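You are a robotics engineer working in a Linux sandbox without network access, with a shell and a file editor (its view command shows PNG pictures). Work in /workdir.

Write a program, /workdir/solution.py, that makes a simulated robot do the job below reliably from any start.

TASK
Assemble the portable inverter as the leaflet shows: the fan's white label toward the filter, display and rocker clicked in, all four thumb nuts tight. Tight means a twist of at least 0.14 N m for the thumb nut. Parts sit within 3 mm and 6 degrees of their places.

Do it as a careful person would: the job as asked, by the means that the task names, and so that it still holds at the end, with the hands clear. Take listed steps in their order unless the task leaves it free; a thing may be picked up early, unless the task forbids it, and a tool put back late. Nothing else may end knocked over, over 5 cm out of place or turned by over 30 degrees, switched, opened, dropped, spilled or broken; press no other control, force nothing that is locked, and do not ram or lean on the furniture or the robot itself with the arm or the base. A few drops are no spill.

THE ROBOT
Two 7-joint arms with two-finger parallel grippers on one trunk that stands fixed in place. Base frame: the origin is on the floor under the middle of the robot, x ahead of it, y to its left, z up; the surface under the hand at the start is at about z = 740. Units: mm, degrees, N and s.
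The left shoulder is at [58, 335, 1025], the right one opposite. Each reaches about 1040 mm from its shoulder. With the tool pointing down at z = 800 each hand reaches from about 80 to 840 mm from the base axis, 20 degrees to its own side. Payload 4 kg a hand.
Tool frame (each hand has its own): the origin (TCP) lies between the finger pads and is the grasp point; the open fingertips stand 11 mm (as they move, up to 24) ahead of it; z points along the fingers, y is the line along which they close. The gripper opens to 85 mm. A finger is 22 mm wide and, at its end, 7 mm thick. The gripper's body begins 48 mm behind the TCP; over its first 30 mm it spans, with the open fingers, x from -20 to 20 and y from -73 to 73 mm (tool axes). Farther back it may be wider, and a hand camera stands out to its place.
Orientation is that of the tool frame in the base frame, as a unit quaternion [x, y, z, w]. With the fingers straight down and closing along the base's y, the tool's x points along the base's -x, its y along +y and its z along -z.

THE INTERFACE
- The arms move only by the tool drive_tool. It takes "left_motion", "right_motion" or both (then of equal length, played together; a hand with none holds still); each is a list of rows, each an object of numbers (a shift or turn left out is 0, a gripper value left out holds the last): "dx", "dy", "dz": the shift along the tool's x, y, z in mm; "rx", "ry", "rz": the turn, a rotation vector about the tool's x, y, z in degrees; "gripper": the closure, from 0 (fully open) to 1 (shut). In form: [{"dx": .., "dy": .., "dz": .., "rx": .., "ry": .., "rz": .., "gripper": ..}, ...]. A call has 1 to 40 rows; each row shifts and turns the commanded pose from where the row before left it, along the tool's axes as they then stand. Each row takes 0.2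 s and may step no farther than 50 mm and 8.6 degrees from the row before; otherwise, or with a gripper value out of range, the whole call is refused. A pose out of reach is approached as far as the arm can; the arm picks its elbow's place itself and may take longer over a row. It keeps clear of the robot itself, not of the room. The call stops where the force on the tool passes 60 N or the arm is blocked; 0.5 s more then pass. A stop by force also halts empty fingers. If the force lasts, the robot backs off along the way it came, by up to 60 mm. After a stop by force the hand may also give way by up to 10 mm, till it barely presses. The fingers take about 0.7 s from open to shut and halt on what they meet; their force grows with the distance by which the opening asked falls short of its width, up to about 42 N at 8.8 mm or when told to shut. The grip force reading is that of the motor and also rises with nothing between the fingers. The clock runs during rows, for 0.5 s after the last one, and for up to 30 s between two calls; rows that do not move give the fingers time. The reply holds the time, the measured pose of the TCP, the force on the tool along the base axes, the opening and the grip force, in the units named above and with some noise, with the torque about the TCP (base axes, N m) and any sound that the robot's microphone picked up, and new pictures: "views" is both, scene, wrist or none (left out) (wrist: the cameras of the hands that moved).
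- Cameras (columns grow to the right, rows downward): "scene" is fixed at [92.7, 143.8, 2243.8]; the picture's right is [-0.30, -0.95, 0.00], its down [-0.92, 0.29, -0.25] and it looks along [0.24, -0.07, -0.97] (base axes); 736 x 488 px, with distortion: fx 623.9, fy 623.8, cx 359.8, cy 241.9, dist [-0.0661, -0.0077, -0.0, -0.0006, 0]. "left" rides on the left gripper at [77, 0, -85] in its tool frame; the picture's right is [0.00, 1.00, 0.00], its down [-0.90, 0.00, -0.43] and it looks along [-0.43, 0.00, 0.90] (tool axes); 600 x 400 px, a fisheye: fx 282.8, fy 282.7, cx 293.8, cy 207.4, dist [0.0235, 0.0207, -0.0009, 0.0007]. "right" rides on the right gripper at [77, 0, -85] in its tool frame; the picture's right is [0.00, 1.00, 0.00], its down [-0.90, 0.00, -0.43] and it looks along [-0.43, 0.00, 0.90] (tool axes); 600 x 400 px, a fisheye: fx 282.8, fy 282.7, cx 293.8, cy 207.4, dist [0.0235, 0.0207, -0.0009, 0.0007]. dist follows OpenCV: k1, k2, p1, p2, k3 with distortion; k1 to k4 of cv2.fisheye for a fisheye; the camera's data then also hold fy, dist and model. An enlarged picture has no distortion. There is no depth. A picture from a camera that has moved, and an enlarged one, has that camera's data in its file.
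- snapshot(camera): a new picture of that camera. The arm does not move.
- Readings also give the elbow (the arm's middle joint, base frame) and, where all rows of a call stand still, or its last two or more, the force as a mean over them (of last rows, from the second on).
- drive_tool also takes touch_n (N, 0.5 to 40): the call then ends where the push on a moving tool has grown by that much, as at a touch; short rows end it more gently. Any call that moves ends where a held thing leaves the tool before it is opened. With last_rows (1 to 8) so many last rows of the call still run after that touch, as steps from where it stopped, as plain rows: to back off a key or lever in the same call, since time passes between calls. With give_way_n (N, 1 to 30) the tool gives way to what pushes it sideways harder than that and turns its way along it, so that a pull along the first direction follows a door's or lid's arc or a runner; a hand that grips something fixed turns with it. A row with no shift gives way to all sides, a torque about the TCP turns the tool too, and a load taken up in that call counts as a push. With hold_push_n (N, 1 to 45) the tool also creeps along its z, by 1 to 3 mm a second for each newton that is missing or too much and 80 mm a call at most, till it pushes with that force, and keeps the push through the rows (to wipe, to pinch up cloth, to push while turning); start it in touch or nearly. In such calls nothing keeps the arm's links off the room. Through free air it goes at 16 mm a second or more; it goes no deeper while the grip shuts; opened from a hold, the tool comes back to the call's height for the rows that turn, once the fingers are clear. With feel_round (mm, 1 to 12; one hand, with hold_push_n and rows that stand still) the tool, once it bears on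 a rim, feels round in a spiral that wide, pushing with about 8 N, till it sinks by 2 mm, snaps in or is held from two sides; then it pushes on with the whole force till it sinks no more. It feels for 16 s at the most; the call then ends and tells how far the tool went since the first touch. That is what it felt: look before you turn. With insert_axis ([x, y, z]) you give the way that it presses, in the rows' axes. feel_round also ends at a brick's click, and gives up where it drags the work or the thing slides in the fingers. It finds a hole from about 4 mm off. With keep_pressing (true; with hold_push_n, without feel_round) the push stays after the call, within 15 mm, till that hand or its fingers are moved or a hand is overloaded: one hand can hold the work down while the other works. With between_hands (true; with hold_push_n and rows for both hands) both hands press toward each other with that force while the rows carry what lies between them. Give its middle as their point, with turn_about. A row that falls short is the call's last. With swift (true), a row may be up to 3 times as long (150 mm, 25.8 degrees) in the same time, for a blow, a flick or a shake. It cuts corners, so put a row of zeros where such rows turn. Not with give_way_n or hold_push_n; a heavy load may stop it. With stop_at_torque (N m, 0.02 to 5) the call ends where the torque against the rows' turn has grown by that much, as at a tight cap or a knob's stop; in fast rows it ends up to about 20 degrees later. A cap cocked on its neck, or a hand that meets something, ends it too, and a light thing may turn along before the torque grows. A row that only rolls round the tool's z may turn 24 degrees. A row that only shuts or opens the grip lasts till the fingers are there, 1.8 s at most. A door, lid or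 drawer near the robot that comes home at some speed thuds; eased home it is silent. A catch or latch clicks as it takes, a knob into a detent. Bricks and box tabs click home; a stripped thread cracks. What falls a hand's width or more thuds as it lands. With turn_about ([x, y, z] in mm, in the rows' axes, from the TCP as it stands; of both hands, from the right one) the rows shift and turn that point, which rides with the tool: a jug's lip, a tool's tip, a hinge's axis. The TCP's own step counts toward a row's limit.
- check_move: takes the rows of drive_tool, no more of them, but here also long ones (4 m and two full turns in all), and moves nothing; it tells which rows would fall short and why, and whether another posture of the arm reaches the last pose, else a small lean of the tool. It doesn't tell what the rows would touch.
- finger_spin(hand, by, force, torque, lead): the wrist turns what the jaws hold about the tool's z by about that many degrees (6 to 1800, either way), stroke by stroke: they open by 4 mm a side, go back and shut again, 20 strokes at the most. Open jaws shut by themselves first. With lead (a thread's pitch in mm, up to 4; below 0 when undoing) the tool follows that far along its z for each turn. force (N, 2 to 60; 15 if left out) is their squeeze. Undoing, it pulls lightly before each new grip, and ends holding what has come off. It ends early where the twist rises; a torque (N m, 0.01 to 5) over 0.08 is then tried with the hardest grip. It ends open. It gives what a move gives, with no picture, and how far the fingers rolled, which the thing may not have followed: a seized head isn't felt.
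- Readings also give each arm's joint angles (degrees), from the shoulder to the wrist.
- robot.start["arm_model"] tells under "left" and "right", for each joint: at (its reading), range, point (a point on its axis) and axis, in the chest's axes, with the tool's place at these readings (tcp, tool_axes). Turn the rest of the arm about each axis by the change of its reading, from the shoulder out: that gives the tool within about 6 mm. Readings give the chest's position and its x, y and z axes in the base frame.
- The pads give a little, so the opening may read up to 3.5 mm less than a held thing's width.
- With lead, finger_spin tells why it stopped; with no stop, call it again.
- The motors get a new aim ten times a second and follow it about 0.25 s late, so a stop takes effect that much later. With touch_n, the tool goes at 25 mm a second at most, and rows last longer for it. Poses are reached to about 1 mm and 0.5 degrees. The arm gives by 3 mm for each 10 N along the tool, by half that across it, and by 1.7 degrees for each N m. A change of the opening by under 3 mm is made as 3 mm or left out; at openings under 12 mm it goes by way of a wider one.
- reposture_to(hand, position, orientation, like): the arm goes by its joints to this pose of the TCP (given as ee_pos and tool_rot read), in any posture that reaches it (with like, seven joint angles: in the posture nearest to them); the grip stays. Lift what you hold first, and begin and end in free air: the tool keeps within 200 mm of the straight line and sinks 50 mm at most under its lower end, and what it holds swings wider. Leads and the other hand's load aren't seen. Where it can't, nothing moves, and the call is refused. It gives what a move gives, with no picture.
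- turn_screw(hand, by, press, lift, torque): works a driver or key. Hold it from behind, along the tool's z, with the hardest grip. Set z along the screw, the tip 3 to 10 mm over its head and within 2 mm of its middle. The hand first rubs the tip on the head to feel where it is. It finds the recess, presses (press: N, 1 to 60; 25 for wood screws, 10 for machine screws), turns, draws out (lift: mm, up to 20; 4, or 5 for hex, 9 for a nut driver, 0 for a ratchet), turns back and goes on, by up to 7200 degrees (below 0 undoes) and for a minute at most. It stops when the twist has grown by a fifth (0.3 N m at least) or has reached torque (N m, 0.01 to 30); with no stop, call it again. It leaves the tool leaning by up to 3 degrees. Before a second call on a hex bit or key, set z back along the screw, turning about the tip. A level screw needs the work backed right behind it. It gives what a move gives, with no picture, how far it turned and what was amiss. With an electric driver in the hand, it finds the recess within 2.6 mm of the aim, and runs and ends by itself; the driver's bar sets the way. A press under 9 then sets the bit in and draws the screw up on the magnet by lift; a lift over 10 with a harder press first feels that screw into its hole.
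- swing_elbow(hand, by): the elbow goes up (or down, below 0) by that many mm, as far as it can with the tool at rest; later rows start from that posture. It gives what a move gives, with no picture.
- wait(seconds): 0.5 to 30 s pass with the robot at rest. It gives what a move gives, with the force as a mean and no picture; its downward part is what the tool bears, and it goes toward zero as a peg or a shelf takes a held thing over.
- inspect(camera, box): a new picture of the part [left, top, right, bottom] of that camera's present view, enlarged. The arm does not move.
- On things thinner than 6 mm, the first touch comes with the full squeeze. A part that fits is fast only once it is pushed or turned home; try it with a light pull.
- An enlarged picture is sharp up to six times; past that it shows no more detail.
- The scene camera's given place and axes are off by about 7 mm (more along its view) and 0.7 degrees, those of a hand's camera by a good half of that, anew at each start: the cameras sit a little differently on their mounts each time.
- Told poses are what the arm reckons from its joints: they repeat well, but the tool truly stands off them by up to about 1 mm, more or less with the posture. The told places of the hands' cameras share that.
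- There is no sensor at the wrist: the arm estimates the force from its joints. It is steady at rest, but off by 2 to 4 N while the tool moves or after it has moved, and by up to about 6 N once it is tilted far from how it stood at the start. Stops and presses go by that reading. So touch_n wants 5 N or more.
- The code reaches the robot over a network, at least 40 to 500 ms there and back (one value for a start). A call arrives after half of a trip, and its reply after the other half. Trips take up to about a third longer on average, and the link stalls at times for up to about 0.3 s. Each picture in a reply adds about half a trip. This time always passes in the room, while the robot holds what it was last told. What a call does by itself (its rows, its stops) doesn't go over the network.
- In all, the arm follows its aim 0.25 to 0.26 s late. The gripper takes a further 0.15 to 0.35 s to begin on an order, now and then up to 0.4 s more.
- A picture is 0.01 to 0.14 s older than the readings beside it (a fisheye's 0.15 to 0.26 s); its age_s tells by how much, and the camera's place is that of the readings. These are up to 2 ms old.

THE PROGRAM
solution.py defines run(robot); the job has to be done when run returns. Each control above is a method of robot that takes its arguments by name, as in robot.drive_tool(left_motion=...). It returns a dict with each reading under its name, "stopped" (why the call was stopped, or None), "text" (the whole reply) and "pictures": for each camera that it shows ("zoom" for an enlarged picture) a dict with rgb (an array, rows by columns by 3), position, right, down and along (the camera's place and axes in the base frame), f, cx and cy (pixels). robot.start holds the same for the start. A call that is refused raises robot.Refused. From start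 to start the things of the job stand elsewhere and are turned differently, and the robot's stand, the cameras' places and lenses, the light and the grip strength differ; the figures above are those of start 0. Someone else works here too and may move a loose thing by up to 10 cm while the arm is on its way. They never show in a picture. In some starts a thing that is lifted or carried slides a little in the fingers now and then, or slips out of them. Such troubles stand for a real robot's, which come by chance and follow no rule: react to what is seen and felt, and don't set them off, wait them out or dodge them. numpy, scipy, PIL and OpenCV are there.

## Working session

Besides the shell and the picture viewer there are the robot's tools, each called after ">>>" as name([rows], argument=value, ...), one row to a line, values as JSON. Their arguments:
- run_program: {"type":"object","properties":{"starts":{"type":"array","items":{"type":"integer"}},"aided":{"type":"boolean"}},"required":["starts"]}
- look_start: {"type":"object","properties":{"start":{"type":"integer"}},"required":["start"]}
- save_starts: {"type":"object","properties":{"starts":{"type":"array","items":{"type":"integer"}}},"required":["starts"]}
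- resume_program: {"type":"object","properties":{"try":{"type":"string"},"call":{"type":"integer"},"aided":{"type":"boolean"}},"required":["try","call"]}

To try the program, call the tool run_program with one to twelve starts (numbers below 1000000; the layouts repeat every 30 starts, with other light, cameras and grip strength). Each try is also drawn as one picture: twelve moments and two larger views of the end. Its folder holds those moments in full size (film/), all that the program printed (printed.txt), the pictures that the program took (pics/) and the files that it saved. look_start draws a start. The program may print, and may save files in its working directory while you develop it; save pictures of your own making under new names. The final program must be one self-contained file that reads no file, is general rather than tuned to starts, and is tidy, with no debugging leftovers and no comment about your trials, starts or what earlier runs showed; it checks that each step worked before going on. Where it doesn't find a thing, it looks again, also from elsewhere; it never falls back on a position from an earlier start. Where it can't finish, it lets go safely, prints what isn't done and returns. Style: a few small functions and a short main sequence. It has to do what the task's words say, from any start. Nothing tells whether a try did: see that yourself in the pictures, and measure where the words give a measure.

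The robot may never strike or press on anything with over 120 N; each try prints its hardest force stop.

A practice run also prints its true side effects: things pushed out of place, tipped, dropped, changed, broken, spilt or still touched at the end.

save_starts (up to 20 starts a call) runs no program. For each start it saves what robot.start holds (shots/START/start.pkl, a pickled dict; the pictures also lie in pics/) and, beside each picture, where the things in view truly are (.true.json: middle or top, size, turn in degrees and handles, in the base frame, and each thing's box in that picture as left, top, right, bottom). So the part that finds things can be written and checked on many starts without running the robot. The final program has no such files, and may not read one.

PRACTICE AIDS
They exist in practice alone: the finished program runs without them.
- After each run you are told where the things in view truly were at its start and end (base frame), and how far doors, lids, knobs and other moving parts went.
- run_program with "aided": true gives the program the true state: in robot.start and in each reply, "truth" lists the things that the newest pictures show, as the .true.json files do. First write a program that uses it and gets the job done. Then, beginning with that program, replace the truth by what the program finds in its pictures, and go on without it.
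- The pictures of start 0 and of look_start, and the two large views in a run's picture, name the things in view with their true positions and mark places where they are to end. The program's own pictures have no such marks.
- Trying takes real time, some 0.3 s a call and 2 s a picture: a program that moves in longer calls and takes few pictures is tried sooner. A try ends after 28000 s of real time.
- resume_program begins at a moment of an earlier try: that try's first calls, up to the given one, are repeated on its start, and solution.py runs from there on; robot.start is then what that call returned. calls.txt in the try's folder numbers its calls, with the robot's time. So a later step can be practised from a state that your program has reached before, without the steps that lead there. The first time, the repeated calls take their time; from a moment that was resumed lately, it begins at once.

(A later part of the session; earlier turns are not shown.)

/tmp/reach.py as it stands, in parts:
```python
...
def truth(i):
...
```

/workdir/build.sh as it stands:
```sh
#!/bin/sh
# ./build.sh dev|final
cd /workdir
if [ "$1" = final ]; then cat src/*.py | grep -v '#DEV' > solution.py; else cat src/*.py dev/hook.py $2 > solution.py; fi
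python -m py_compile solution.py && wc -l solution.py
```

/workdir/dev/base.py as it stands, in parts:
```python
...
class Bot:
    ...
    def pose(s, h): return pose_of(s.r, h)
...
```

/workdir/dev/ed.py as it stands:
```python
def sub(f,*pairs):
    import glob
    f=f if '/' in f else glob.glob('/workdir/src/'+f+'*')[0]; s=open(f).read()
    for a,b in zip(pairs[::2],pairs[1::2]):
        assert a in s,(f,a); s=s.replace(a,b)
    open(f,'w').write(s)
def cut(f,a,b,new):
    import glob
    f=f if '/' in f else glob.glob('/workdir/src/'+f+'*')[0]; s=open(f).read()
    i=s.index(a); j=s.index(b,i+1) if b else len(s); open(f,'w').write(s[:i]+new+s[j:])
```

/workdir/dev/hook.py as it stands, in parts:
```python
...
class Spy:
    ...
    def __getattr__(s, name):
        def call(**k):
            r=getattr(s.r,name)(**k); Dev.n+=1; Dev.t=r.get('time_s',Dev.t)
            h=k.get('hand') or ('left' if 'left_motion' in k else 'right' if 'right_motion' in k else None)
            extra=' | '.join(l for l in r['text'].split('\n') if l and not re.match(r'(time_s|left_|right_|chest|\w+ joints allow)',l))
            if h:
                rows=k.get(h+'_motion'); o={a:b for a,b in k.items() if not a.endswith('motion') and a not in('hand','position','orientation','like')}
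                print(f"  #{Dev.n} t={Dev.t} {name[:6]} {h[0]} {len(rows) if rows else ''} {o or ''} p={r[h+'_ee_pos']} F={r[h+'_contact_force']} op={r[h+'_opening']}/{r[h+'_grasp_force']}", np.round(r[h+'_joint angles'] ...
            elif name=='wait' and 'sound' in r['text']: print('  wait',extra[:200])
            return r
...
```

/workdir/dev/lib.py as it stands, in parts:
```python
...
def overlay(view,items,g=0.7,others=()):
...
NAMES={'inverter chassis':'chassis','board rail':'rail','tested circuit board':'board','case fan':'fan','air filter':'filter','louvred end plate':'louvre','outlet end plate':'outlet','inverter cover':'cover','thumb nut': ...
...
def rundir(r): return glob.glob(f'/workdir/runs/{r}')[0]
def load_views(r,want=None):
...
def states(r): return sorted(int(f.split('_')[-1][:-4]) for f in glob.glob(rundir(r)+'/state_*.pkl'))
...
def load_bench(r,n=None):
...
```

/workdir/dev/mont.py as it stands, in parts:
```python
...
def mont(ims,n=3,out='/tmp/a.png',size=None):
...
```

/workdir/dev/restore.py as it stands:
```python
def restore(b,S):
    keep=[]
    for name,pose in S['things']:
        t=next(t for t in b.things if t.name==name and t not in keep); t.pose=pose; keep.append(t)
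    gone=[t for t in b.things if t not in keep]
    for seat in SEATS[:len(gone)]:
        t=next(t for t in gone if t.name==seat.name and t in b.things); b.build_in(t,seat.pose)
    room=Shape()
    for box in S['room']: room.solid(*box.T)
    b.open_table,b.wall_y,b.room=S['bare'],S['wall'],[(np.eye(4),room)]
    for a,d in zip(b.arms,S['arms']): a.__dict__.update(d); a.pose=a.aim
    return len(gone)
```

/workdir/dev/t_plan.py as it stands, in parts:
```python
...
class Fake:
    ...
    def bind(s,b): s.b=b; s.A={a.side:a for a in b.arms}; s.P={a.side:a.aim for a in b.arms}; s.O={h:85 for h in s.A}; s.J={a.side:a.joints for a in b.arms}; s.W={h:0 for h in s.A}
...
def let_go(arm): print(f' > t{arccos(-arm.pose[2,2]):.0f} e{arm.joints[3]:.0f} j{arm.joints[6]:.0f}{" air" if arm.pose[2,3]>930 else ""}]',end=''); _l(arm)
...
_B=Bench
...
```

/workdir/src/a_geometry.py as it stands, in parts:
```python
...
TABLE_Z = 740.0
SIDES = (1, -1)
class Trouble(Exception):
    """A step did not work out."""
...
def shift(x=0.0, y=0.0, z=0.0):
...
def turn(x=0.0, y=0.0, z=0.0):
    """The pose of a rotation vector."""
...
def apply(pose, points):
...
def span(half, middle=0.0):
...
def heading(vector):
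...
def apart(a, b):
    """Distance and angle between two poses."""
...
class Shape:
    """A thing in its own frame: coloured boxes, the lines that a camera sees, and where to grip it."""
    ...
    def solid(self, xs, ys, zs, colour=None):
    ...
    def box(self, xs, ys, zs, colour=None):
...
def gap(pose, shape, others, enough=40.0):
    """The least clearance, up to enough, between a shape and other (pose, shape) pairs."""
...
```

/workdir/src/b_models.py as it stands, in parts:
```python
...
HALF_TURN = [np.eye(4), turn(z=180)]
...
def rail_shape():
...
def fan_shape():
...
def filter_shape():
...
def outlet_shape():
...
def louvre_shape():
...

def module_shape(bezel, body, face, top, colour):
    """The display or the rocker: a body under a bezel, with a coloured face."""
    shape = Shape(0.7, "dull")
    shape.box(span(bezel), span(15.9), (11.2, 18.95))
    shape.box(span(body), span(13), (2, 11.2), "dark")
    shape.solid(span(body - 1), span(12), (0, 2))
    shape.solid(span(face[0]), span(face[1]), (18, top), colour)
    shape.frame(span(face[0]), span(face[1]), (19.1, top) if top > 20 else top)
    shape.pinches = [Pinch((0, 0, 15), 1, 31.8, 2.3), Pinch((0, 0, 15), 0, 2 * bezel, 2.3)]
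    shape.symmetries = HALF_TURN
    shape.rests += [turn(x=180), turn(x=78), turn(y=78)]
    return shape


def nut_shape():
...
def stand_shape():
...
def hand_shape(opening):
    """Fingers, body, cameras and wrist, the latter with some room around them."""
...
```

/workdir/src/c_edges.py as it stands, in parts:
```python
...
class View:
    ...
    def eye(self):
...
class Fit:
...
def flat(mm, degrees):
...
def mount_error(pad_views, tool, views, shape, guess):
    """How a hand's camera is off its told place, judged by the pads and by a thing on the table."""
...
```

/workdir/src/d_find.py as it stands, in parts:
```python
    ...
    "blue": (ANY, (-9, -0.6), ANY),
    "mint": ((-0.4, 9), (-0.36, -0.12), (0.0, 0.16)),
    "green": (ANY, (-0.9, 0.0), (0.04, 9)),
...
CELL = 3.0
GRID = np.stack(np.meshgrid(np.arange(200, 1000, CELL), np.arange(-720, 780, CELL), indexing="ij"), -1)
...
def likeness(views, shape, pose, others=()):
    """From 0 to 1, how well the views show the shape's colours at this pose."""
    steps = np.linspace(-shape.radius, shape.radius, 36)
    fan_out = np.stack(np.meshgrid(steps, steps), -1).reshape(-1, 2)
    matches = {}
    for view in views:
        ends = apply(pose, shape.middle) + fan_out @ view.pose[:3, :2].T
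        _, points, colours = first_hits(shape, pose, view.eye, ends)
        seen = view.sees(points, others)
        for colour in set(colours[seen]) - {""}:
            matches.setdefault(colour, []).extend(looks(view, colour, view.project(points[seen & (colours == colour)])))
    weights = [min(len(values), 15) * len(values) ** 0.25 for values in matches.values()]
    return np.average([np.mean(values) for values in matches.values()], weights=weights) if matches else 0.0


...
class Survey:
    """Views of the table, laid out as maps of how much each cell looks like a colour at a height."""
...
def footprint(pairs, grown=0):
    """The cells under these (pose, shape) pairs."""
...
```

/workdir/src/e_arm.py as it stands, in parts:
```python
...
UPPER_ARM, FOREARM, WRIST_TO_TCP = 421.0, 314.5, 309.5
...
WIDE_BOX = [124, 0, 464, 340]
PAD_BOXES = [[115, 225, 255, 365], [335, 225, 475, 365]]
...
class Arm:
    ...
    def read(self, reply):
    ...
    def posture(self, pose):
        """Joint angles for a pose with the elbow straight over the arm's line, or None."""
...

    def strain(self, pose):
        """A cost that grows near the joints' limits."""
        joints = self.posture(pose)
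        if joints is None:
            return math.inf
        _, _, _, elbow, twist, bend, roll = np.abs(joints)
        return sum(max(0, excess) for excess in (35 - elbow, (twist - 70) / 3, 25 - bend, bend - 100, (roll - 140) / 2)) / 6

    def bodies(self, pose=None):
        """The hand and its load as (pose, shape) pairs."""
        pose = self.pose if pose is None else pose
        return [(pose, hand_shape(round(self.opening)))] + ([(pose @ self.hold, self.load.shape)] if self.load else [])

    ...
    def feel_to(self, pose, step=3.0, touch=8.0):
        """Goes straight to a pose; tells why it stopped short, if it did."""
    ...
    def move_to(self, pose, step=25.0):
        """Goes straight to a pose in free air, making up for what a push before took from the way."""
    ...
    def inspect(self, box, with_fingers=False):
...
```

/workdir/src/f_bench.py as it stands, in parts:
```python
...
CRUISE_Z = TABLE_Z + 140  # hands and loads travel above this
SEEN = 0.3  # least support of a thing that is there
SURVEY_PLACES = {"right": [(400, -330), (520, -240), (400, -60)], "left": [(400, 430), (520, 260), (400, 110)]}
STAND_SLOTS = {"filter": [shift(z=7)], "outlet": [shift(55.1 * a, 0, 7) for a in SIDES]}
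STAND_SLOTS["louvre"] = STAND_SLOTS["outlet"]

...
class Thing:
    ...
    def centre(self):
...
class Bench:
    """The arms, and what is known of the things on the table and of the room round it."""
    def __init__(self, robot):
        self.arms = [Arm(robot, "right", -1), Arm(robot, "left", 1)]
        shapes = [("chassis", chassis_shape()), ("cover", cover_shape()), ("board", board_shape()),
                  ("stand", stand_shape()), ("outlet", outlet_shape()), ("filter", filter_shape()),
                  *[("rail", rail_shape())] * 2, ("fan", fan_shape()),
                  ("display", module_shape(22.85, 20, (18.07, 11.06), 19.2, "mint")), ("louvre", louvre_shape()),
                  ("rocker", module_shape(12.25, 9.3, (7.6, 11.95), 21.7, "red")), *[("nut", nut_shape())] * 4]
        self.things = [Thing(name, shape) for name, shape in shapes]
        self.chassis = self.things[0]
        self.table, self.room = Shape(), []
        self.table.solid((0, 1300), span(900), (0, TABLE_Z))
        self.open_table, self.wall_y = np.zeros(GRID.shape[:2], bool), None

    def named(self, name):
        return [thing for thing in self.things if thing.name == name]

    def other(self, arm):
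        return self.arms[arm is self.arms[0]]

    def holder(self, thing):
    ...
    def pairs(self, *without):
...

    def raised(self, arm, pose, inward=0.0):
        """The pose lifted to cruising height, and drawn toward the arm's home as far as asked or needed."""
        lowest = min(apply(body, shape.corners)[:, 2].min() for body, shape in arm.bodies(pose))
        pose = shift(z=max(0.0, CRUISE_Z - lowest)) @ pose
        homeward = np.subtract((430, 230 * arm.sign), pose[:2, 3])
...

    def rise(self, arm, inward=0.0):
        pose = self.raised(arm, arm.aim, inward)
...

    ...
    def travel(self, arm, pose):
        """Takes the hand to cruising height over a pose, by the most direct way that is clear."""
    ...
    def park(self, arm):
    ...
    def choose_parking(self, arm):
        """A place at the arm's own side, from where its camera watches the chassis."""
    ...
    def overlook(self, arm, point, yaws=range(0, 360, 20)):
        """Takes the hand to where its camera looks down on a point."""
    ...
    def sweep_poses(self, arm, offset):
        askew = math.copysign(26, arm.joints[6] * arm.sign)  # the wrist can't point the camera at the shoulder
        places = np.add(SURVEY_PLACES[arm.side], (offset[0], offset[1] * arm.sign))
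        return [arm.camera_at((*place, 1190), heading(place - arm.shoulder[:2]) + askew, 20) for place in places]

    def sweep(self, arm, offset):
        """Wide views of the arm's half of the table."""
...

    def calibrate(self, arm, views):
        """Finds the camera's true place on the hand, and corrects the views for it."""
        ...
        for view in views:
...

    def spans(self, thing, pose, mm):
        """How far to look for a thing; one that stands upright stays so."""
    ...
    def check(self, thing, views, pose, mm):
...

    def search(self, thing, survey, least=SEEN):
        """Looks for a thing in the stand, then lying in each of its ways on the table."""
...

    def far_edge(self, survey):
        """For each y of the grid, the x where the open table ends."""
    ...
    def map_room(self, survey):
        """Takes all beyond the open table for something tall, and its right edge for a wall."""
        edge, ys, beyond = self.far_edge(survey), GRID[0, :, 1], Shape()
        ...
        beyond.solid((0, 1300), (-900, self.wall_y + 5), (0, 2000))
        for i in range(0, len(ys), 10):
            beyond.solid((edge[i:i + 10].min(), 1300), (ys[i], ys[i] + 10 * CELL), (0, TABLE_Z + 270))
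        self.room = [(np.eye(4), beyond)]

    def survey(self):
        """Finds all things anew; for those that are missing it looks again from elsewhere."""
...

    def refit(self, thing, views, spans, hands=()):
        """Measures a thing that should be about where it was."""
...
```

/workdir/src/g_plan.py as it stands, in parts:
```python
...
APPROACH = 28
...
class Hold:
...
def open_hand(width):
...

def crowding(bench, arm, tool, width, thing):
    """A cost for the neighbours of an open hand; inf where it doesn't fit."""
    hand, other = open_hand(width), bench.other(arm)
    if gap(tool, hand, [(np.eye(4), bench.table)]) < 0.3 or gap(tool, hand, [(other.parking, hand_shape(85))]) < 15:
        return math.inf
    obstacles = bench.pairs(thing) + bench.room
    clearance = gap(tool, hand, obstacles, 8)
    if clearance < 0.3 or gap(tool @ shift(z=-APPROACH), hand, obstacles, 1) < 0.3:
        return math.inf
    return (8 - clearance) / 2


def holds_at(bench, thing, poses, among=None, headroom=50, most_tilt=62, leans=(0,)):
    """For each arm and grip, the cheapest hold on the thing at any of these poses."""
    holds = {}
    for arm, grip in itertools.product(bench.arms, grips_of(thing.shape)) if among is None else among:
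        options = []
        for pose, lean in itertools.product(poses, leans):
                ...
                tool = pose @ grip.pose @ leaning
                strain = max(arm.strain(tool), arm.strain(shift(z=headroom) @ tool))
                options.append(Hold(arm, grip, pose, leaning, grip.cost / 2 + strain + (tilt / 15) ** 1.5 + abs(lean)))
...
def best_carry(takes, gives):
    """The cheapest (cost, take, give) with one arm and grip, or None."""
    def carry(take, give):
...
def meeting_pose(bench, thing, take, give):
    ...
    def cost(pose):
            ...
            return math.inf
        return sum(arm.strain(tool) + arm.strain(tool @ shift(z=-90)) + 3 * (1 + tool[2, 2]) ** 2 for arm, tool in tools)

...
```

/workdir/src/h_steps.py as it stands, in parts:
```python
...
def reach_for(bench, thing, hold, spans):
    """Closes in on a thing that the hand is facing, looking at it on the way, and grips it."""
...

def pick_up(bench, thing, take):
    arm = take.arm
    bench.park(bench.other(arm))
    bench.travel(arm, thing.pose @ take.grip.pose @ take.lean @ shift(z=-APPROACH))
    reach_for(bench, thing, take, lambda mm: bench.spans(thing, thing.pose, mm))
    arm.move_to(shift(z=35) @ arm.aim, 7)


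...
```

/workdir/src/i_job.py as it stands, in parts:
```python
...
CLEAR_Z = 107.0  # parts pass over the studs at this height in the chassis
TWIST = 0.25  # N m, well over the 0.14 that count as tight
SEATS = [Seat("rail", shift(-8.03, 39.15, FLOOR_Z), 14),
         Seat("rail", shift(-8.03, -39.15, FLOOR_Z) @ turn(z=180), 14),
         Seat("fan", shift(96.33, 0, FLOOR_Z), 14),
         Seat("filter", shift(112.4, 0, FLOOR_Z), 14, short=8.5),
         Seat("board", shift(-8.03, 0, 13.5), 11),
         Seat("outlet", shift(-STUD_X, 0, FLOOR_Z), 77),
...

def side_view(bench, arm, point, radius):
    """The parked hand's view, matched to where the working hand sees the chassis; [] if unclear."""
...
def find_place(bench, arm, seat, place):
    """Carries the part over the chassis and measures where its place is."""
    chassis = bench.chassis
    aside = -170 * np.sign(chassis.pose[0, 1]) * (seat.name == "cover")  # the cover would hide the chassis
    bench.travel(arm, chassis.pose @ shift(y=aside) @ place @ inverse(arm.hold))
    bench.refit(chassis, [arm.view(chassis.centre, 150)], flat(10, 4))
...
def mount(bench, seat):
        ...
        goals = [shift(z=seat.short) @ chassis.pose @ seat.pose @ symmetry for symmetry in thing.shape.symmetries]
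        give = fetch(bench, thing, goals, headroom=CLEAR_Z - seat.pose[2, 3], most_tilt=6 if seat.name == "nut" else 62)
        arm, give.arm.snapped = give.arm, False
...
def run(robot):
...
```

```bash
cd /workdir && cat > /tmp/e.py <<'E'
exec(open('/workdir/dev/ed.py').read())
sub('b','''    shape = Shape(0.7, "dull")
    shape.box(span(bezel), span(15.9), (11.2, 18.95))
    shape.box(span(body), span(13), (2, 11.2), "dark")''','''    shape = Shape(0.7, "shade")
    shape.box(span(bezel), span(15.9), (11.2, 18.95))
    shape.box(span(body), span(13), (2, 11.2))''')
sub('d','''    weights = [min(len(values), 15) * len(values) ** 0.25 for values in matches.values()]
    return np.average([np.mean(values) for values in matches.values()], weights=weights) if matches else 0.0''',
'''    weights = [min(len(values), 15) * len(values) ** 0.25 for values in matches.values()]
    logs = [math.log(0.05 + 0.95 * np.mean(values)) for values in matches.values()]
    return math.exp(np.average(logs, weights=weights)) if matches else 0.0''')
sub('f','SEEN = 0.3  # least support of a thing that is there','SEEN, LIKELY, SURE = 0.3, 0.42, 0.52  # levels of support\nSURVEY_OFFSETS = (0, 0), (30, -40), (-50, -25)',
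'''        self.open_table, self.wall_y = np.zeros(GRID.shape[:2], bool), None
''','''        self.open_table, self.wall_y = np.zeros(GRID.shape[:2], bool), None
        self.offsets = itertools.cycle(SURVEY_OFFSETS)
''',
'''("stand", stand_shape()), ("outlet", outlet_shape()), ("filter", filter_shape()),
                  *[("rail", rail_shape())] * 2, ("fan", fan_shape()),
                  ("display", module_shape(22.85, 20, (18.07, 11.06), 19.2, "mint")), ("louvre", louvre_shape()),
''','''("stand", stand_shape()), ("filter", filter_shape()), ("outlet", outlet_shape()),
                  ("louvre", louvre_shape()), *[("rail", rail_shape())] * 2, ("fan", fan_shape()),
                  ("display", module_shape(22.85, 20, (18.07, 11.06), 19.2, "mint")),
''',
'''        places = np.add(SURVEY_PLACES[arm.side], (offset[0], offset[1] * arm.sign))
''','''        ahead = 0 if self.chassis.pose is None else np.clip(self.chassis.centre[0] - 570, 0, 90)
        places = np.add(SURVEY_PLACES[arm.side], (offset[0] + ahead, offset[1] * arm.sign))
''')
cut('f','    def calibrate(','    def spans(','''    def close_views(self, arm, point, radius):
        """Two views of a point from different sides."""
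        views = []
        for turned in (0, 70):
            yaw = heading(-arm.pose[:, 0])
            self.overlook(arm, point, [yaw + a * (turned + more) for a in SIDES for more in (0, 20, 40, 60)])
            views.append(arm.view(point, radius))
        return views

    def calibrate(self, arm, views):
        """Finds the camera's true place on the hand, and corrects the views for it."""
        chassis = self.chassis
        guess = self.search(chassis, Survey(views), LIKELY).pose if chassis.pose is None else chassis.pose
        if guess is None:
            raise Trouble("the chassis is not in sight")
        close, chassis.pose = self.close_views(arm, apply(guess, chassis.shape.middle), 160), None
        pads = [arm.inspect(box, with_fingers=True) for box in PAD_BOXES]
        arm.mount_error, chassis.pose = mount_error(pads, arm.pose, close, chassis.shape, guess), guess
        for view in views:
            view.pose = view.pose @ arm.mount_error

''')
cut('f','    def search(','    def far_edge(','''    def search(self, thing, survey, least, ways=None):
        """Looks for a thing in the stand, then lying on the table in so many of its ways."""
        taken, shape = footprint(self.pairs(thing)), thing.shape
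        barred = (GRID[..., 0] > ndimage.grey_closing(self.far_edge(survey), 70)) & (shape.radius < 90)
        stand, best = self.named("stand")[0], Fit(None, least)
        slots = [stand.pose @ slot for slot in STAND_SLOTS.get(thing.name, []) if stand.pose is not None]
        for guesses in [slots, *(survey.guesses(shape, rest, taken, barred) for rest in shape.rests[:ways])]:
            for guess in guesses:
                found = self.check(thing, survey.views, guess, 2 if guesses is slots else max(8, shape.radius / 5))
                best = max(best, found, key=lambda candidate: candidate.support)
                if best.support > SURE + 0.1:
                    break
            if best.support > SURE:
                break
        return best

''')
cut('f','    def survey(','    def refit(','''    def identify(self, views):
        """Finds the plain cases first, then the rest, with a closer look where it is in doubt."""
        survey = Survey(views)
        for thing in self.things:
            if thing.pose is not None and not self.holder(thing):
                found = self.check(thing, views, thing.pose, 12)
                thing.pose = found.pose if found.support > SURE else None
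        for thing in self.missing():
            thing.pose = self.search(thing, survey, SURE, ways=1).pose
        self.map_room(survey)
        for thing in self.missing():
            found = self.search(thing, survey, SEEN)
            if SEEN < found.support < SURE:
                point = apply(found.pose, thing.shape.middle)
                arm = self.arms[int(point[1] > 0)]
                views += self.close_views(arm, point, thing.shape.radius + 60)
                self.park(arm)
                found = self.search(thing, Survey(views), LIKELY)
            thing.pose = found.pose
        self.map_room(survey)

    def survey(self):
        """Finds all things anew; for those that are missing it looks again from elsewhere."""
        views = []
        for arm in self.arms:
            arm.parking = self.sweep_poses(arm, (0, 0))[0]
            self.park(arm)
        for offset in itertools.islice(self.offsets, 2):
            for arm in reversed(self.arms):
                swept = self.sweep(arm, offset)
                if not arm.mount_error[:3, 3].any():
                    self.calibrate(arm, swept)
                self.park(arm)
                views += swept
            self.identify(views)
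            if not self.missing():
                break
        if self.chassis.pose is None:
            raise Trouble("the chassis is not in sight")
        for arm in self.arms:
            self.choose_parking(arm)

''')
sub('f','''    def other(self, arm):''','''    def missing(self):
        return [thing for thing in self.things if thing.pose is None]

    def other(self, arm):''')
E
python /tmp/e.py
cat > dev/t_survey.py <<'E'
# offline identify() from a run's first six wide views; writes /workdir/dev/states/L<layout>.pkl
exec(open('/workdir/dev/lib.py').read())
only=os.environ.get('V',''); os.makedirs('/workdir/dev/states',exist_ok=True); cv2.setNumThreads(1)
for r in sys.argv[1:]:
    n0=states(r)[0]; V=list(load_views(r,lambda m:m['box']==WIDE_BOX and m['n']<=n0).values()); V=[v for v in V if v.m['side']=='right'][-3:]+[v for v in V if v.m['side']=='left'][-3:]
    b=Bench(FakeRobot); L=int(rundir(r).split('start')[1])%30; T=truth(L); log={}; old=b.check
    def chk(t,*a):
        f=old(t,*a); log.setdefault(t,[]).append((f.support,apply(f.pose,t.shape.middle))); return f
    b.check=chk; t0=time.time(); out=[r[-3:]]; b.close_views=lambda a,p,r:out.append(f'CLOSE{p.round()}') or []; b.park=lambda a:None
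    b.identify(V)
    for t in b.things:
        err=lambda c:min(np.hypot(*(c-q['centre'])[:2]) for q in T if NAMES[q['name']]==t.name); l=log.get(t,[])
        tr,fa=max([s for s,c in l if err(c)<9],default=0),max([s for s,c in l if err(c)>=9],default=0)
        if tr<0.58 or fa>0.4 or t.pose is None: out.append('%s %.2f/%.2f'%(t.name[:4],tr,fa)+(' MISS' if t.pose is None else ' BAD%s'%t.centre.round() if err(t.centre)>9 else ''))
        if t.name==only: print([(round(s,2),c.round()) for s,c in l])
    print(*out,'%.0fs'%(time.time()-t0),flush=True)
    S=pickle.load(open(f'{rundir(r)}/state_{n0}.pkl','rb')); S.update(things=[(t.name,t.pose) for t in b.things],bare=b.open_table,wall=b.wall_y,room=b.room[0][1].boxes)
    pickle.dump(S,open(f'/workdir/dev/states/L{L:02d}.pkl','wb'))
mont([overlay(v,b.pairs()) for v in V])
E
export OMP_NUM_THREADS=1 OPENBLAS_NUM_THREADS=1; time (ls -d runs/014* runs/015* runs/009* | sed 's/runs.//' | grep -v -e 142 -e 146 | xargs -P2 -n13 python dev/t_survey.py 2>&1 | sed 's/ 0\./ \./g')
```

```text
100 11s
129 boar .53/0.18 12s
104 11s
131 stan .57/0.26 14s
132 boar .56/0.15 11s
109 CLOSE[ 683. -252.  785.] outl .36/0.23 MISS 23s
133 boar .57/0.14 stan .55/0.28 13s
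135 stan .57/0.28 17s
114 CLOSE[ 585. -151.  785.] outl .38/0.49 MISS 24s
136 11s
120 CLOSE[562. -40. 785.] outl .41/0.25 MISS 22s
137 nut .30/0.56 BAD[658. -63. 756.] 18s
121 stan .56/0.23 13s
138 11s
122 14s
140 boar .52/0.12 12s
123 CLOSE[ 479. -261.  785.] outl .48/0.27 23s
124 11s
125 CLOSE[482. -18. 750.] disp .51/0.30 24s
126 15s
141 CLOSE[518. 334. 764.] CLOSE[ 776. -271.  758.] CLOSE[716. 204. 754.] boar .49/0.10 louv .29/0.33 MISS disp .49/0.49 BAD[716. 204. 754.] 81s
127 CLOSE[573. -85. 785.] outl .41/0.35 MISS 19s
143 boar .57/0.24 fan .61/0.42 12s
128 boar .53/0.17 11s
145 boar .52/0.11 11s
147 stan .56/0.18 louv .60/0.41 12s
real	3m57.003s
user	7m36.867s
sys	0m0.663s
```

```bash
cd /workdir && python dev/t_parts.py display '014*' '015*' | sed 's/0\./\./g;s/  */ /g' | cut -c1-120; python dev/t_parts.py board,stand '015*14[015]' '014*12[189]' | sed 's/0\./\./g;s/  */ /g'
```

```text
120 display .61 s=.76 t=1.00 mint:.82/936[ .19 -.25 .06] shade:.75/861[-.29 -.28 -.04]
121 display .76 s=.77 t=1.00 mint:1.00/690[ .04 -.26 .08] shade:.99/779[-.54 -.3 -.03]
122 display .77 s=.79 t=1.00 mint:1.00/579[ .03 -.24 .07] shade:.95/591[-.47 -.27 -.03]
123 display .82 s=.85 t=.97 mint:1.00/1045[ .12 -.25 .08] shade:.94/968[-.41 -.3 -.04]
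124 display .61 s=.77 t=1.00 mint:.80/989[ .26 -.24 .03] shade:.77/940[-.28 -.27 -.05]
125 display .51 s=.74 t=1.00 mint:.66/927[ .25 -.24 .03] shade:.68/917[-.25 -.26 -.04]
126 display .76 s=.81 t=.99 mint:1.00/869[ .16 -.26 .08] shade:.89/886[-.44 -.28 -.03]
127 display .69 s=.84 t=1.00 mint:.89/981[ .12 -.25 .06] shade:.74/883[-.28 -.28 -.04]
128 display .71 s=.76 t=.95 mint:.99/997[ .12 -.25 .06] shade:.86/916[-.38 -.29 -.04]
129 display .59 s=.83 t=1.00 mint:.67/915[ .21 -.26 .05] shade:.71/896[-.26 -.26 -.04]
131 display .81 s=.82 t=1.00 mint:1.00/730[ .11 -.25 .07] shade:.96/874[-.47 -.28 -.03]
132 display .70 s=.80 t=1.00 mint:.87/991[ .13 -.24 .06] shade:.87/882[-.38 -.27 -.04]
133 display .71 s=.78 t=1.00 mint:.96/964[ .2 -.26 .05] shade:.84/896[-.34 -.28 -.04]
135 display .61 s=.70 t=1.00 mint:.99/845[ .2 -.24 .06] shade:.76/898[-.32 -.25 -.03]
136 display .73 s=.75 t=.97 mint:.99/659[ .06 -.25 .07] shade:.96/675[-.47 -.3 -.04]
137 display .84 s=.84 t=.98 mint:1.00/695[-.08 -.24 .07] shade:1.00/777[-.64 -.28 -.03]
138 display .82 s=.87 t=1.00 mint:1.00/1056[ .11 -.24 .07] shade:.89/968[-.41 -.29 -.04]
140 display .79 s=.83 t=.97 mint:1.00/890[ .1 -.24 .07] shade:.89/893[-.46 -.27 -.03]
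141 display .49 s=.70 t=1.00 mint:.65/873[ .19 -.24 .05] shade:.73/869[-.27 -.25 -.04]
143 display .70 s=.74 t=.99 mint:1.00/812[ .1 -.25 .07] shade:.91/907[-.41 -.27 -.03]
145 display .65 s=.77 t=1.00 mint:.98/935[ .25 -.25 .05] shade:.72/881[-.26 -.28 -.03]
147 display .66 s=.71 t=1.00 mint:1.00/1028[ .11 -.26 .07] shade:.87/944[-.38 -.29 -.04]
140 board .04 s=.36 t=.59 green:.15/599[-.38 -.05 -. ] pale:.13/213[-.36 -.26 .05] red:.00/37[-.59 -.01 -.02] yellow:.14/98[ .1 -.22 -.03]
141 board .04 s=.33 t=.77 green:.08/778[-.18 -.01 . ] pale:.17/223[-.21 -.26 .05] red:.00/29[-.23 . . ] yellow:.06/107[ .12 -.26 -.04]
145 board .04 s=.35 t=.79 green:.12/788[-.01 -.03 -. ] pale:.06/205[-.16 .02 .01] red:.00/44[.03 .01 . ] yellow:.09/98[-.06 -.2 -. ]
121 board .04 s=.33 t=.54 green:.26/834[-.28 -.06 . ] pale:.11/210[-.31 -.24 .01] red:.00/38[-.11 -.1 . ] yellow:.07/95[ .14 -.26 -.03]
128 board .04 s=.31 t=.79 green:.14/750[-.14 -.02 -. ] pale:.12/132[-.09 -.23 .01] red:.00/19[-.1 .01 -. ] yellow:.08/72[ .26 -.22 -.02]
129 board .05 s=.36 t=.68 green:.17/804[-.15 -.02 -. ] pale:.09/221[-.26 . .1 ] red:.00/25[-.12 -. -.01] yellow:.21/108[-.48 -.14 -.01]
140 stand .75 s=.81 t=1.00 grey:.92/1112[ .01 -.32 -.05]
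141 stand .66 s=.74 t=.97 grey:.89/1002[-.03 -.33 -.06]
145 stand .65 s=.73 t=.98 grey:.87/1063[ .01 -.35 -.06]
121 stand .66 s=.69 t=1.00 grey:.95/1002[ .01 -.35 -.06]
128 stand .74 s=.80 t=1.00 grey:.93/1098[ .02 -.33 -.06]
129 stand .77 s=.83 t=.99 grey:.93/937[ .05 -.34 -.06]
```

```bash
cd /workdir && cat > /tmp/e.py <<'E'
exec(open('/workdir/dev/ed.py').read())
sub('b','''def module_shape(bezel, body, face, top, colour):''','''def module_shape(bezel, body, face, top, bezel_colour, colour):''','Shape(0.7, "shade")','Shape(0.7, bezel_colour)',
'span(13), (2, 11.2))','span(13), (2, 11.2), "shade")')
sub('f','19.2, "mint"','19.2, "dull", "mint"','''21.7, "red")), *[("nut", nut_shape())] * 4]''','''21.7, "shade", "red")),
                  *[("nut", nut_shape())] * 4]''','0.3, 0.42, 0.52','0.3, 0.42, 0.5',
'''STAND_SLOTS = {"filter": [shift(z=7)], "outlet": [shift(55.1 * a, 0, 7) for a in SIDES]}
STAND_SLOTS["louvre"] = STAND_SLOTS["outlet"]''','''PLATE_SLOTS = [shift(55.1 * a, 0, 7) @ way for a in SIDES for way in HALF_TURN]
STAND_SLOTS = {"filter": [shift(z=7)], "outlet": PLATE_SLOTS, "louvre": PLATE_SLOTS}''',
'''            found = self.search(thing, survey, SEEN)
            if SEEN < found.support < SURE:
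                point = apply(found.pose, thing.shape.middle)
                arm = self.arms[int(point[1] > 0)]
                views += self.close_views(arm, point, thing.shape.radius + 60)
                self.park(arm)
                found = self.search(thing, Survey(views), LIKELY)
            thing.pose = found.pose
''','''            guess = self.search(thing, survey, SEEN).pose
            if guess is not None:
                arm = self.arms[int(guess[1, 3] > 0)]
                views += self.close_views(arm, apply(guess, thing.shape.middle), thing.shape.radius + 60)
                self.park(arm)
                found = self.check(thing, views[-2:], guess, 8)
                thing.pose = (found if found.support > SURE else self.search(thing, Survey(views), LIKELY)).pose
''','then the rest, with a closer look where it is in doubt.','then the rest with a closer look.')
sub('d','(-0.36, -0.12), (0.0, 0.16))','(-0.36, -0.12), (-0.015, 0.16))')
E
python /tmp/e.py
cat > /tmp/l.py <<'E'
exec(open('/workdir/dev/lib.py').read())
for r in ('015_start137','015_start135','014_start120','014_start126'):
  V=list(load_views(r,lambda m:m['box']==WIDE_BOX).values()); s=cv2.SIFT_create(); P=[]
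  K=[s.detectAndCompute(v.image.mean(2).astype('u1'),(v.open>0).astype('u1')) for v in V]
  for i,j in ((2,5),(4,5)):
    for m,n in cv2.BFMatcher().knnMatch(K[i][1],K[j][1],2):
        if m.distance<0.7*n.distance:
            R=[V[k].pose[:3,:3]@np.r_[(np.array(K[k][0][q].pt)-V[k].centre)/V[k].focal,1] for k,q in((i,m.queryIdx),(j,m.trainIdx))]
            t,res,*_=np.linalg.lstsq(np.c_[R[0],-R[1]],V[j].eye-V[i].eye,rcond=None); p=V[i].eye+R[0]*t[0]
            if len(res) and res[0]<9 and p[0]>load_bench(r).chassis.centre[0]+80 and 745<p[2]<1100: P.append(p)
  P=np.array(P); keep=np.ones(len(P),bool)
  for th in (30,15,8,5):
    c=np.linalg.lstsq(np.c_[P[keep,1:],np.ones(keep.sum())],P[keep,0],rcond=None)[0]; keep=np.abs(np.c_[P[:,1:],np.ones(len(P))]@c-P[:,0])<th
  print(r,len(P),keep.sum(),c,P[keep].min(0),P[keep].max(0))
E
python /tmp/l.py; grep -h finger runs/01[123]*/log.txt | cut -c1-330 | head -8; grep -B3 -m1 finger runs/011*/log.txt | cut -c1-200; grep repost runs/011*/log.txt | tail -3 | cut -c1-200
```

```text
015_start137 125 114 [  0.18   0.59 222.95] [663.74 -83.5  755.56] [785.45 259.47 889.04]
015_start135 105 99 [ -0.04   0.57 273.78] [ 708.47 -102.25  766.75] [773.76 235.37 891.49]
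014_start120 90 81 [ -0.07   0.61 267.22] [719.38 -77.84 757.64] [791.14 243.57 868.64]
014_start126 60 43 [  0.1    0.55 337.19] [ 749.93 -112.51  746.38] [805.06 226.9  848.31]
  #136 t=947.7 finger r  {'by': 90, 'lead': 0.8, 'torque': 0.2} p=[601.5, -142.1, 855.5] F=[-0.8, -0.4, -0.9] op=32.9/0.1   fingers rolled: 90.0 | strokes: 2
  #141 t=984.5 finger r  {'by': 360, 'lead': 0.8, 'torque': 0.2} p=[600.9, -141.1, 855.1] F=[-0.5, -0.3, -0.2] op=32.9/0.1   fingers rolled: 360.0 | strokes: 3
  #146 t=1047.0 finger r  {'by': 720, 'lead': 0.8, 'torque': 0.2} p=[601.1, -141.2, 853.7] F=[-1.8, -1.0, 0.5] op=32.9/0.0   fingers rolled: 720.0 | strokes: 5
  #151 t=1125.6 finger r  {'by': 1800, 'lead': 0.8, 'torque': 0.2} p=[600.7, -140.5, 850.8] F=[-1.4, -1.2, -0.9] op=32.5/0.0   fingers rolled: 940.0 | strokes: 6
  #156 t=1154.4 finger r  {'by': 1800, 'lead': 0.8, 'torque': 0.2} p=[601.1, -141.0, 851.1] F=[1.7, -2.3, 0.6] op=33.2/0.1  STOP the twist at the wrist rose to the torque asked for fingers rolled: 71.0 | strokes: 3 | stopped: the twist at the wrist rose to the torque asked for
  #1 t=1171.0 finger r  {'by': 180, 'lead': 0.8, 'torque': 0.2} p=[600.8, -141.3, 851.2] F=[0.3, -1.9, -0.3] op=32.5/0.0  STOP the twist at the wrist rose to the torque asked for fingers rolled: 2.0 | strokes: 2 | stopped: the twist at the wrist rose to the torque asked for
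TEXT [0.24, 0.12, -0.14] [0.735, -0.678, -0.006, -0.005] [29.4, 46.4, 20.4, 75.2, -17.7, 61.3, -91.7] {'stopped': 'the twist at the wrist rose to the torque asked for', 'time_s': 1171.0, 'fingers rolled': 2.0, 'strokes': 2}
  #3 t=1183.8 finger r  {'by': 180, 'lead': 0.8, 'torque': 0.2} p=[600.8, -141.5, 851.2] F=[-0.7, -0.2, -1.5] op=32.5/0.1  STOP the twist at the wrist rose to the torque asked for fingers rolled: 2.0 | strokes: 2 | stopped: the twist at the wrist rose to the torque asked for
  #20 t=735.2 repost r   p=[587.0, 62.2, 915.5] F=[0.4, -2.1, -0.2] op=31.9/40.8 [  37   55    2   43   -2   82 -136]  
  #58 t=801.6 repost r   p=[356.7, -316.5, 901.4] F=[1.3, -2.3, 0.6] op=60.1/0.1 [ -2  20   0 114  -5  60 -15]  
  #70 t=823.3 repost r   p=[559.7, -88.8, 917.6] F=[-1.6, -2.3, -0.1] op=31.9/38.2 [31 47 -2 61 12 83 44]  
```

```bash
cd /workdir && cat > /tmp/e.py <<'E'
exec(open('/workdir/dev/ed.py').read())
cut('e','    def strain(','    def bodies(','''    def strain(self, *poses):
        """A cost that grows near the joints' limits; inf if the wrist would have to flip between the poses."""
        postures = [self.posture(pose) for pose in poses]
        if any(joints is None for joints in postures) or np.ptp(postures, 0).max() > 70:
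            return math.inf
        _, _, _, elbow, twist, bend, roll = np.abs(postures).T
        excesses = [35 - elbow, (twist - 70) / 3, 25 - bend, bend - 100, (roll - 140) / 2]
        return np.maximum(0, excesses).sum(0).max() / 6

''')
cut('f','    def raised(','    def rise(','''    def drawn_in(self, arm, pose, inward=0.0):
        """The pose drawn toward the arm's home, as far as asked or needed to reach it."""
        homeward = np.subtract((430, 230 * arm.sign), pose[:2, 3])
        poses = (shift(*homeward * share) @ pose for share in np.arange(inward, 1.01, 0.03))
        return next((drawn for drawn in poses if arm.posture(drawn) is not None), pose)

    def raised(self, arm, pose, inward=0.0):
        """The pose lifted to cruising height."""
        lowest = min(apply(body, shape.corners)[:, 2].min() for body, shape in arm.bodies(pose))
        return self.drawn_in(arm, shift(z=max(0.0, CRUISE_Z - lowest)) @ pose, inward)

''')
sub('f','''        for i in range(0, len(ys), 10):
            beyond.solid((edge[i:i + 10].min(), 1300), (ys[i], ys[i] + 10 * CELL), (0, TABLE_Z + 270))''',
'''        for i, (back, height) in itertools.product(range(0, len(ys), 10), ((0, 110), (50, 270))):
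            beyond.solid((edge[i:i + 10].min() + back, 1300), (ys[i], ys[i] + 10 * CELL), (0, TABLE_Z + height))''',
'Takes all beyond the open table for something tall, and','Takes all beyond the open table for the leaning leaflet, and',
'''        self.offsets = itertools''','''        self.missed = []  # poses of the tool at which a grip failed
        self.offsets = itertools''')
cut('g','def crowding(','def holds_at(','''def crowding(bench, arm, tool, width, thing):
    """A cost for the neighbours of an open hand; inf where it doesn't fit or has no way there."""
    hand, obstacles = open_hand(width), bench.pairs(thing) + bench.room
    if gap(tool, hand, [(np.eye(4), bench.table)]) < 0.3:
        return math.inf
    clearance, before = gap(tool, hand, obstacles, 8), tool @ shift(z=-APPROACH)
    if clearance < 0.3 or min(gap(shift(z=z) @ before, hand, obstacles, 1) for z in (0, 40)) < 0.3:
        return math.inf
    above, parked = bench.drawn_in(arm, shift(z=110) @ before), [(bench.other(arm).parking, hand_shape(85))]
    if arm.strain(tool, above) == math.inf or min(gap(tool, hand, parked), gap(above, hand_shape(85), parked + bench.room)) < 10:
        return math.inf
    misses = sum(apart(missed, tool)[0] < 15 and abs(missed[:, 1] @ tool[:, 1]) > 0.9 for missed in bench.missed)
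    across = max(0, -arm.sign * apply(tool, (0, 0, -WRIST_TO_TCP))[1] - 50)
    return (8 - clearance) / 2 + 4 * misses + across / 60


''')
sub('g','strain = max(arm.strain(tool), arm.strain(shift(z=headroom) @ tool))','strain = arm.strain(tool, shift(z=headroom) @ tool)',
'sum(arm.strain(tool) + arm.strain(tool @ shift(z=-90)) + 3','sum(2 * arm.strain(tool, tool @ shift(z=-90)) + 3')
sub('h','''    arm = take.arm
    bench.park(bench.other(arm))
    bench.travel(arm, thing.pose @ take.grip.pose @ take.lean @ shift(z=-APPROACH))
    reach_for(bench, thing, take, lambda mm: bench.spans(thing, thing.pose, mm))
    arm.move_to(shift(z=35) @ arm.aim, 7)
''','''    take_hold(bench, thing, take)
    take.arm.move_to(shift(z=35) @ take.arm.aim, 7)
''','def pick_up(','''def take_hold(bench, thing, take):
    tool = thing.pose @ take.grip.pose @ take.lean
    bench.park(bench.other(take.arm))
    bench.missed.append(tool)
    bench.travel(take.arm, tool @ shift(z=-APPROACH))
    reach_for(bench, thing, take, lambda mm: bench.spans(thing, thing.pose, mm))
    bench.missed.pop()


def pick_up(''')
sub('i','def side_view(','''def stud_reach(bench, pose):
    """How far the worst stud is from its nearer shoulder."""
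    studs = apply(pose, [seat.pose[:3, 3] for seat in SEATS if seat.name == "nut"])
    return max(min(math.dist(stud[:2], arm.shoulder[:2]) for arm in bench.arms) for stud in studs)


def draw_near(bench):
    """Slides the chassis a little by a post if an upright hand can't reach all studs, once there is room."""
    def cost(pose):
        return max(stud_reach(bench, pose), UPRIGHT_REACH - 15) + sum(apart(pose, chassis.pose)) / 10

    chassis = bench.chassis
    if stud_reach(bench, chassis.pose) < UPRIGHT_REACH or any(arm.load for arm in bench.arms):
        return
    goals = [shift(*turn(z=way)[:3, 0] * -mm) @ chassis.pose @ turn(z=yaw)
             for way, mm, yaw in itertools.product((-40, -20, 0, 20, 40), (20, 30, 38), range(-16, 17, 4))]
    takes = holds_at(bench, chassis, [chassis.pose], headroom=APPROACH, most_tilt=20)
    for goal in sorted(goals, key=cost):
        if stud_reach(bench, goal) < UPRIGHT_REACH - 6 and gap(goal, chassis.shape, bench.pairs(chassis) + bench.room) > 15:
            if carry := best_carry(takes, holds_at(bench, chassis, [goal], takes, headroom=APPROACH)):
                arm = carry[1].arm
                take_hold(bench, chassis, carry[1])
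                arm.feel_to(goal @ arm.grip.pose, 2, touch=20)
                let_go(arm)
                bench.refit(chassis, [arm.view(chassis.centre, 150)], flat(10, 6))
                return


def side_view(''','''    chassis = bench.chassis
    thing = min(''','''    chassis = bench.chassis
    draw_near(bench)
    thing = min(''','TWIST = 0.25','UPRIGHT_REACH = 710.0\nTWIST = 0.25',
'headroom=CLEAR_Z - seat.pose[2, 3], most_tilt=6 if seat.name == "nut" else 62)','headroom=max(APPROACH, CLEAR_Z - seat.pose[2, 3]),\n                     most_tilt=6 if seat.name == "nut" else 62)')
sub('/workdir/dev/hook.py',"if name[0]=='r' else ''","if name[0] in 'rf' else ''")
cut('/workdir/dev/t_plan.py','for r in sys.argv[1:]:',None,'''_p=persist
def persist(b,step,tries=1): return _p(b,step,1)
for r in sys.argv[1:] or ['*']:
  for d in sorted(glob.glob(f'/workdir/dev/states/L{r}.pkl')):
    R=Fake(); b=_B(R); restore(b,pickle.load(open(d,'rb'))); R.bind(b); Bench=lambda robot:b
    for a in b.arms: b.choose_parking(a)
    print(d[-7:-4],end=''); run(R)
''')
E
python /tmp/e.py; export OMP_NUM_THREADS=1 OPENBLAS_NUM_THREADS=1; (echo 009_start109 009_start114 014_start120 014_start127 015_start137 014_start125 015_start141 014_start123| xargs -P2 -n4 python dev/t_survey.py 2>&1 | sed 's/ 0\./ \./g'); cat /tmp/z.py; ./build.sh dev /tmp/z.py
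```

```text
109 11s
137 CLOSE[ 412. -184.  744.] CLOSE[658. -63. 756.] nut .30/0.56 BAD[660. -66. 758.] 17s
114 11s
125 11s
120 10s
127 11s
141 CLOSE[518. 334. 764.] CLOSE[ 776. -271.  758.] boar .55/0.10 louv .29/0.33 MISS disp .55/0.18 65s
123 12s
@wrap(None,'fetch')
def _(old,*a,**k): raise SystemError('survey only')
1834 solution.py
```

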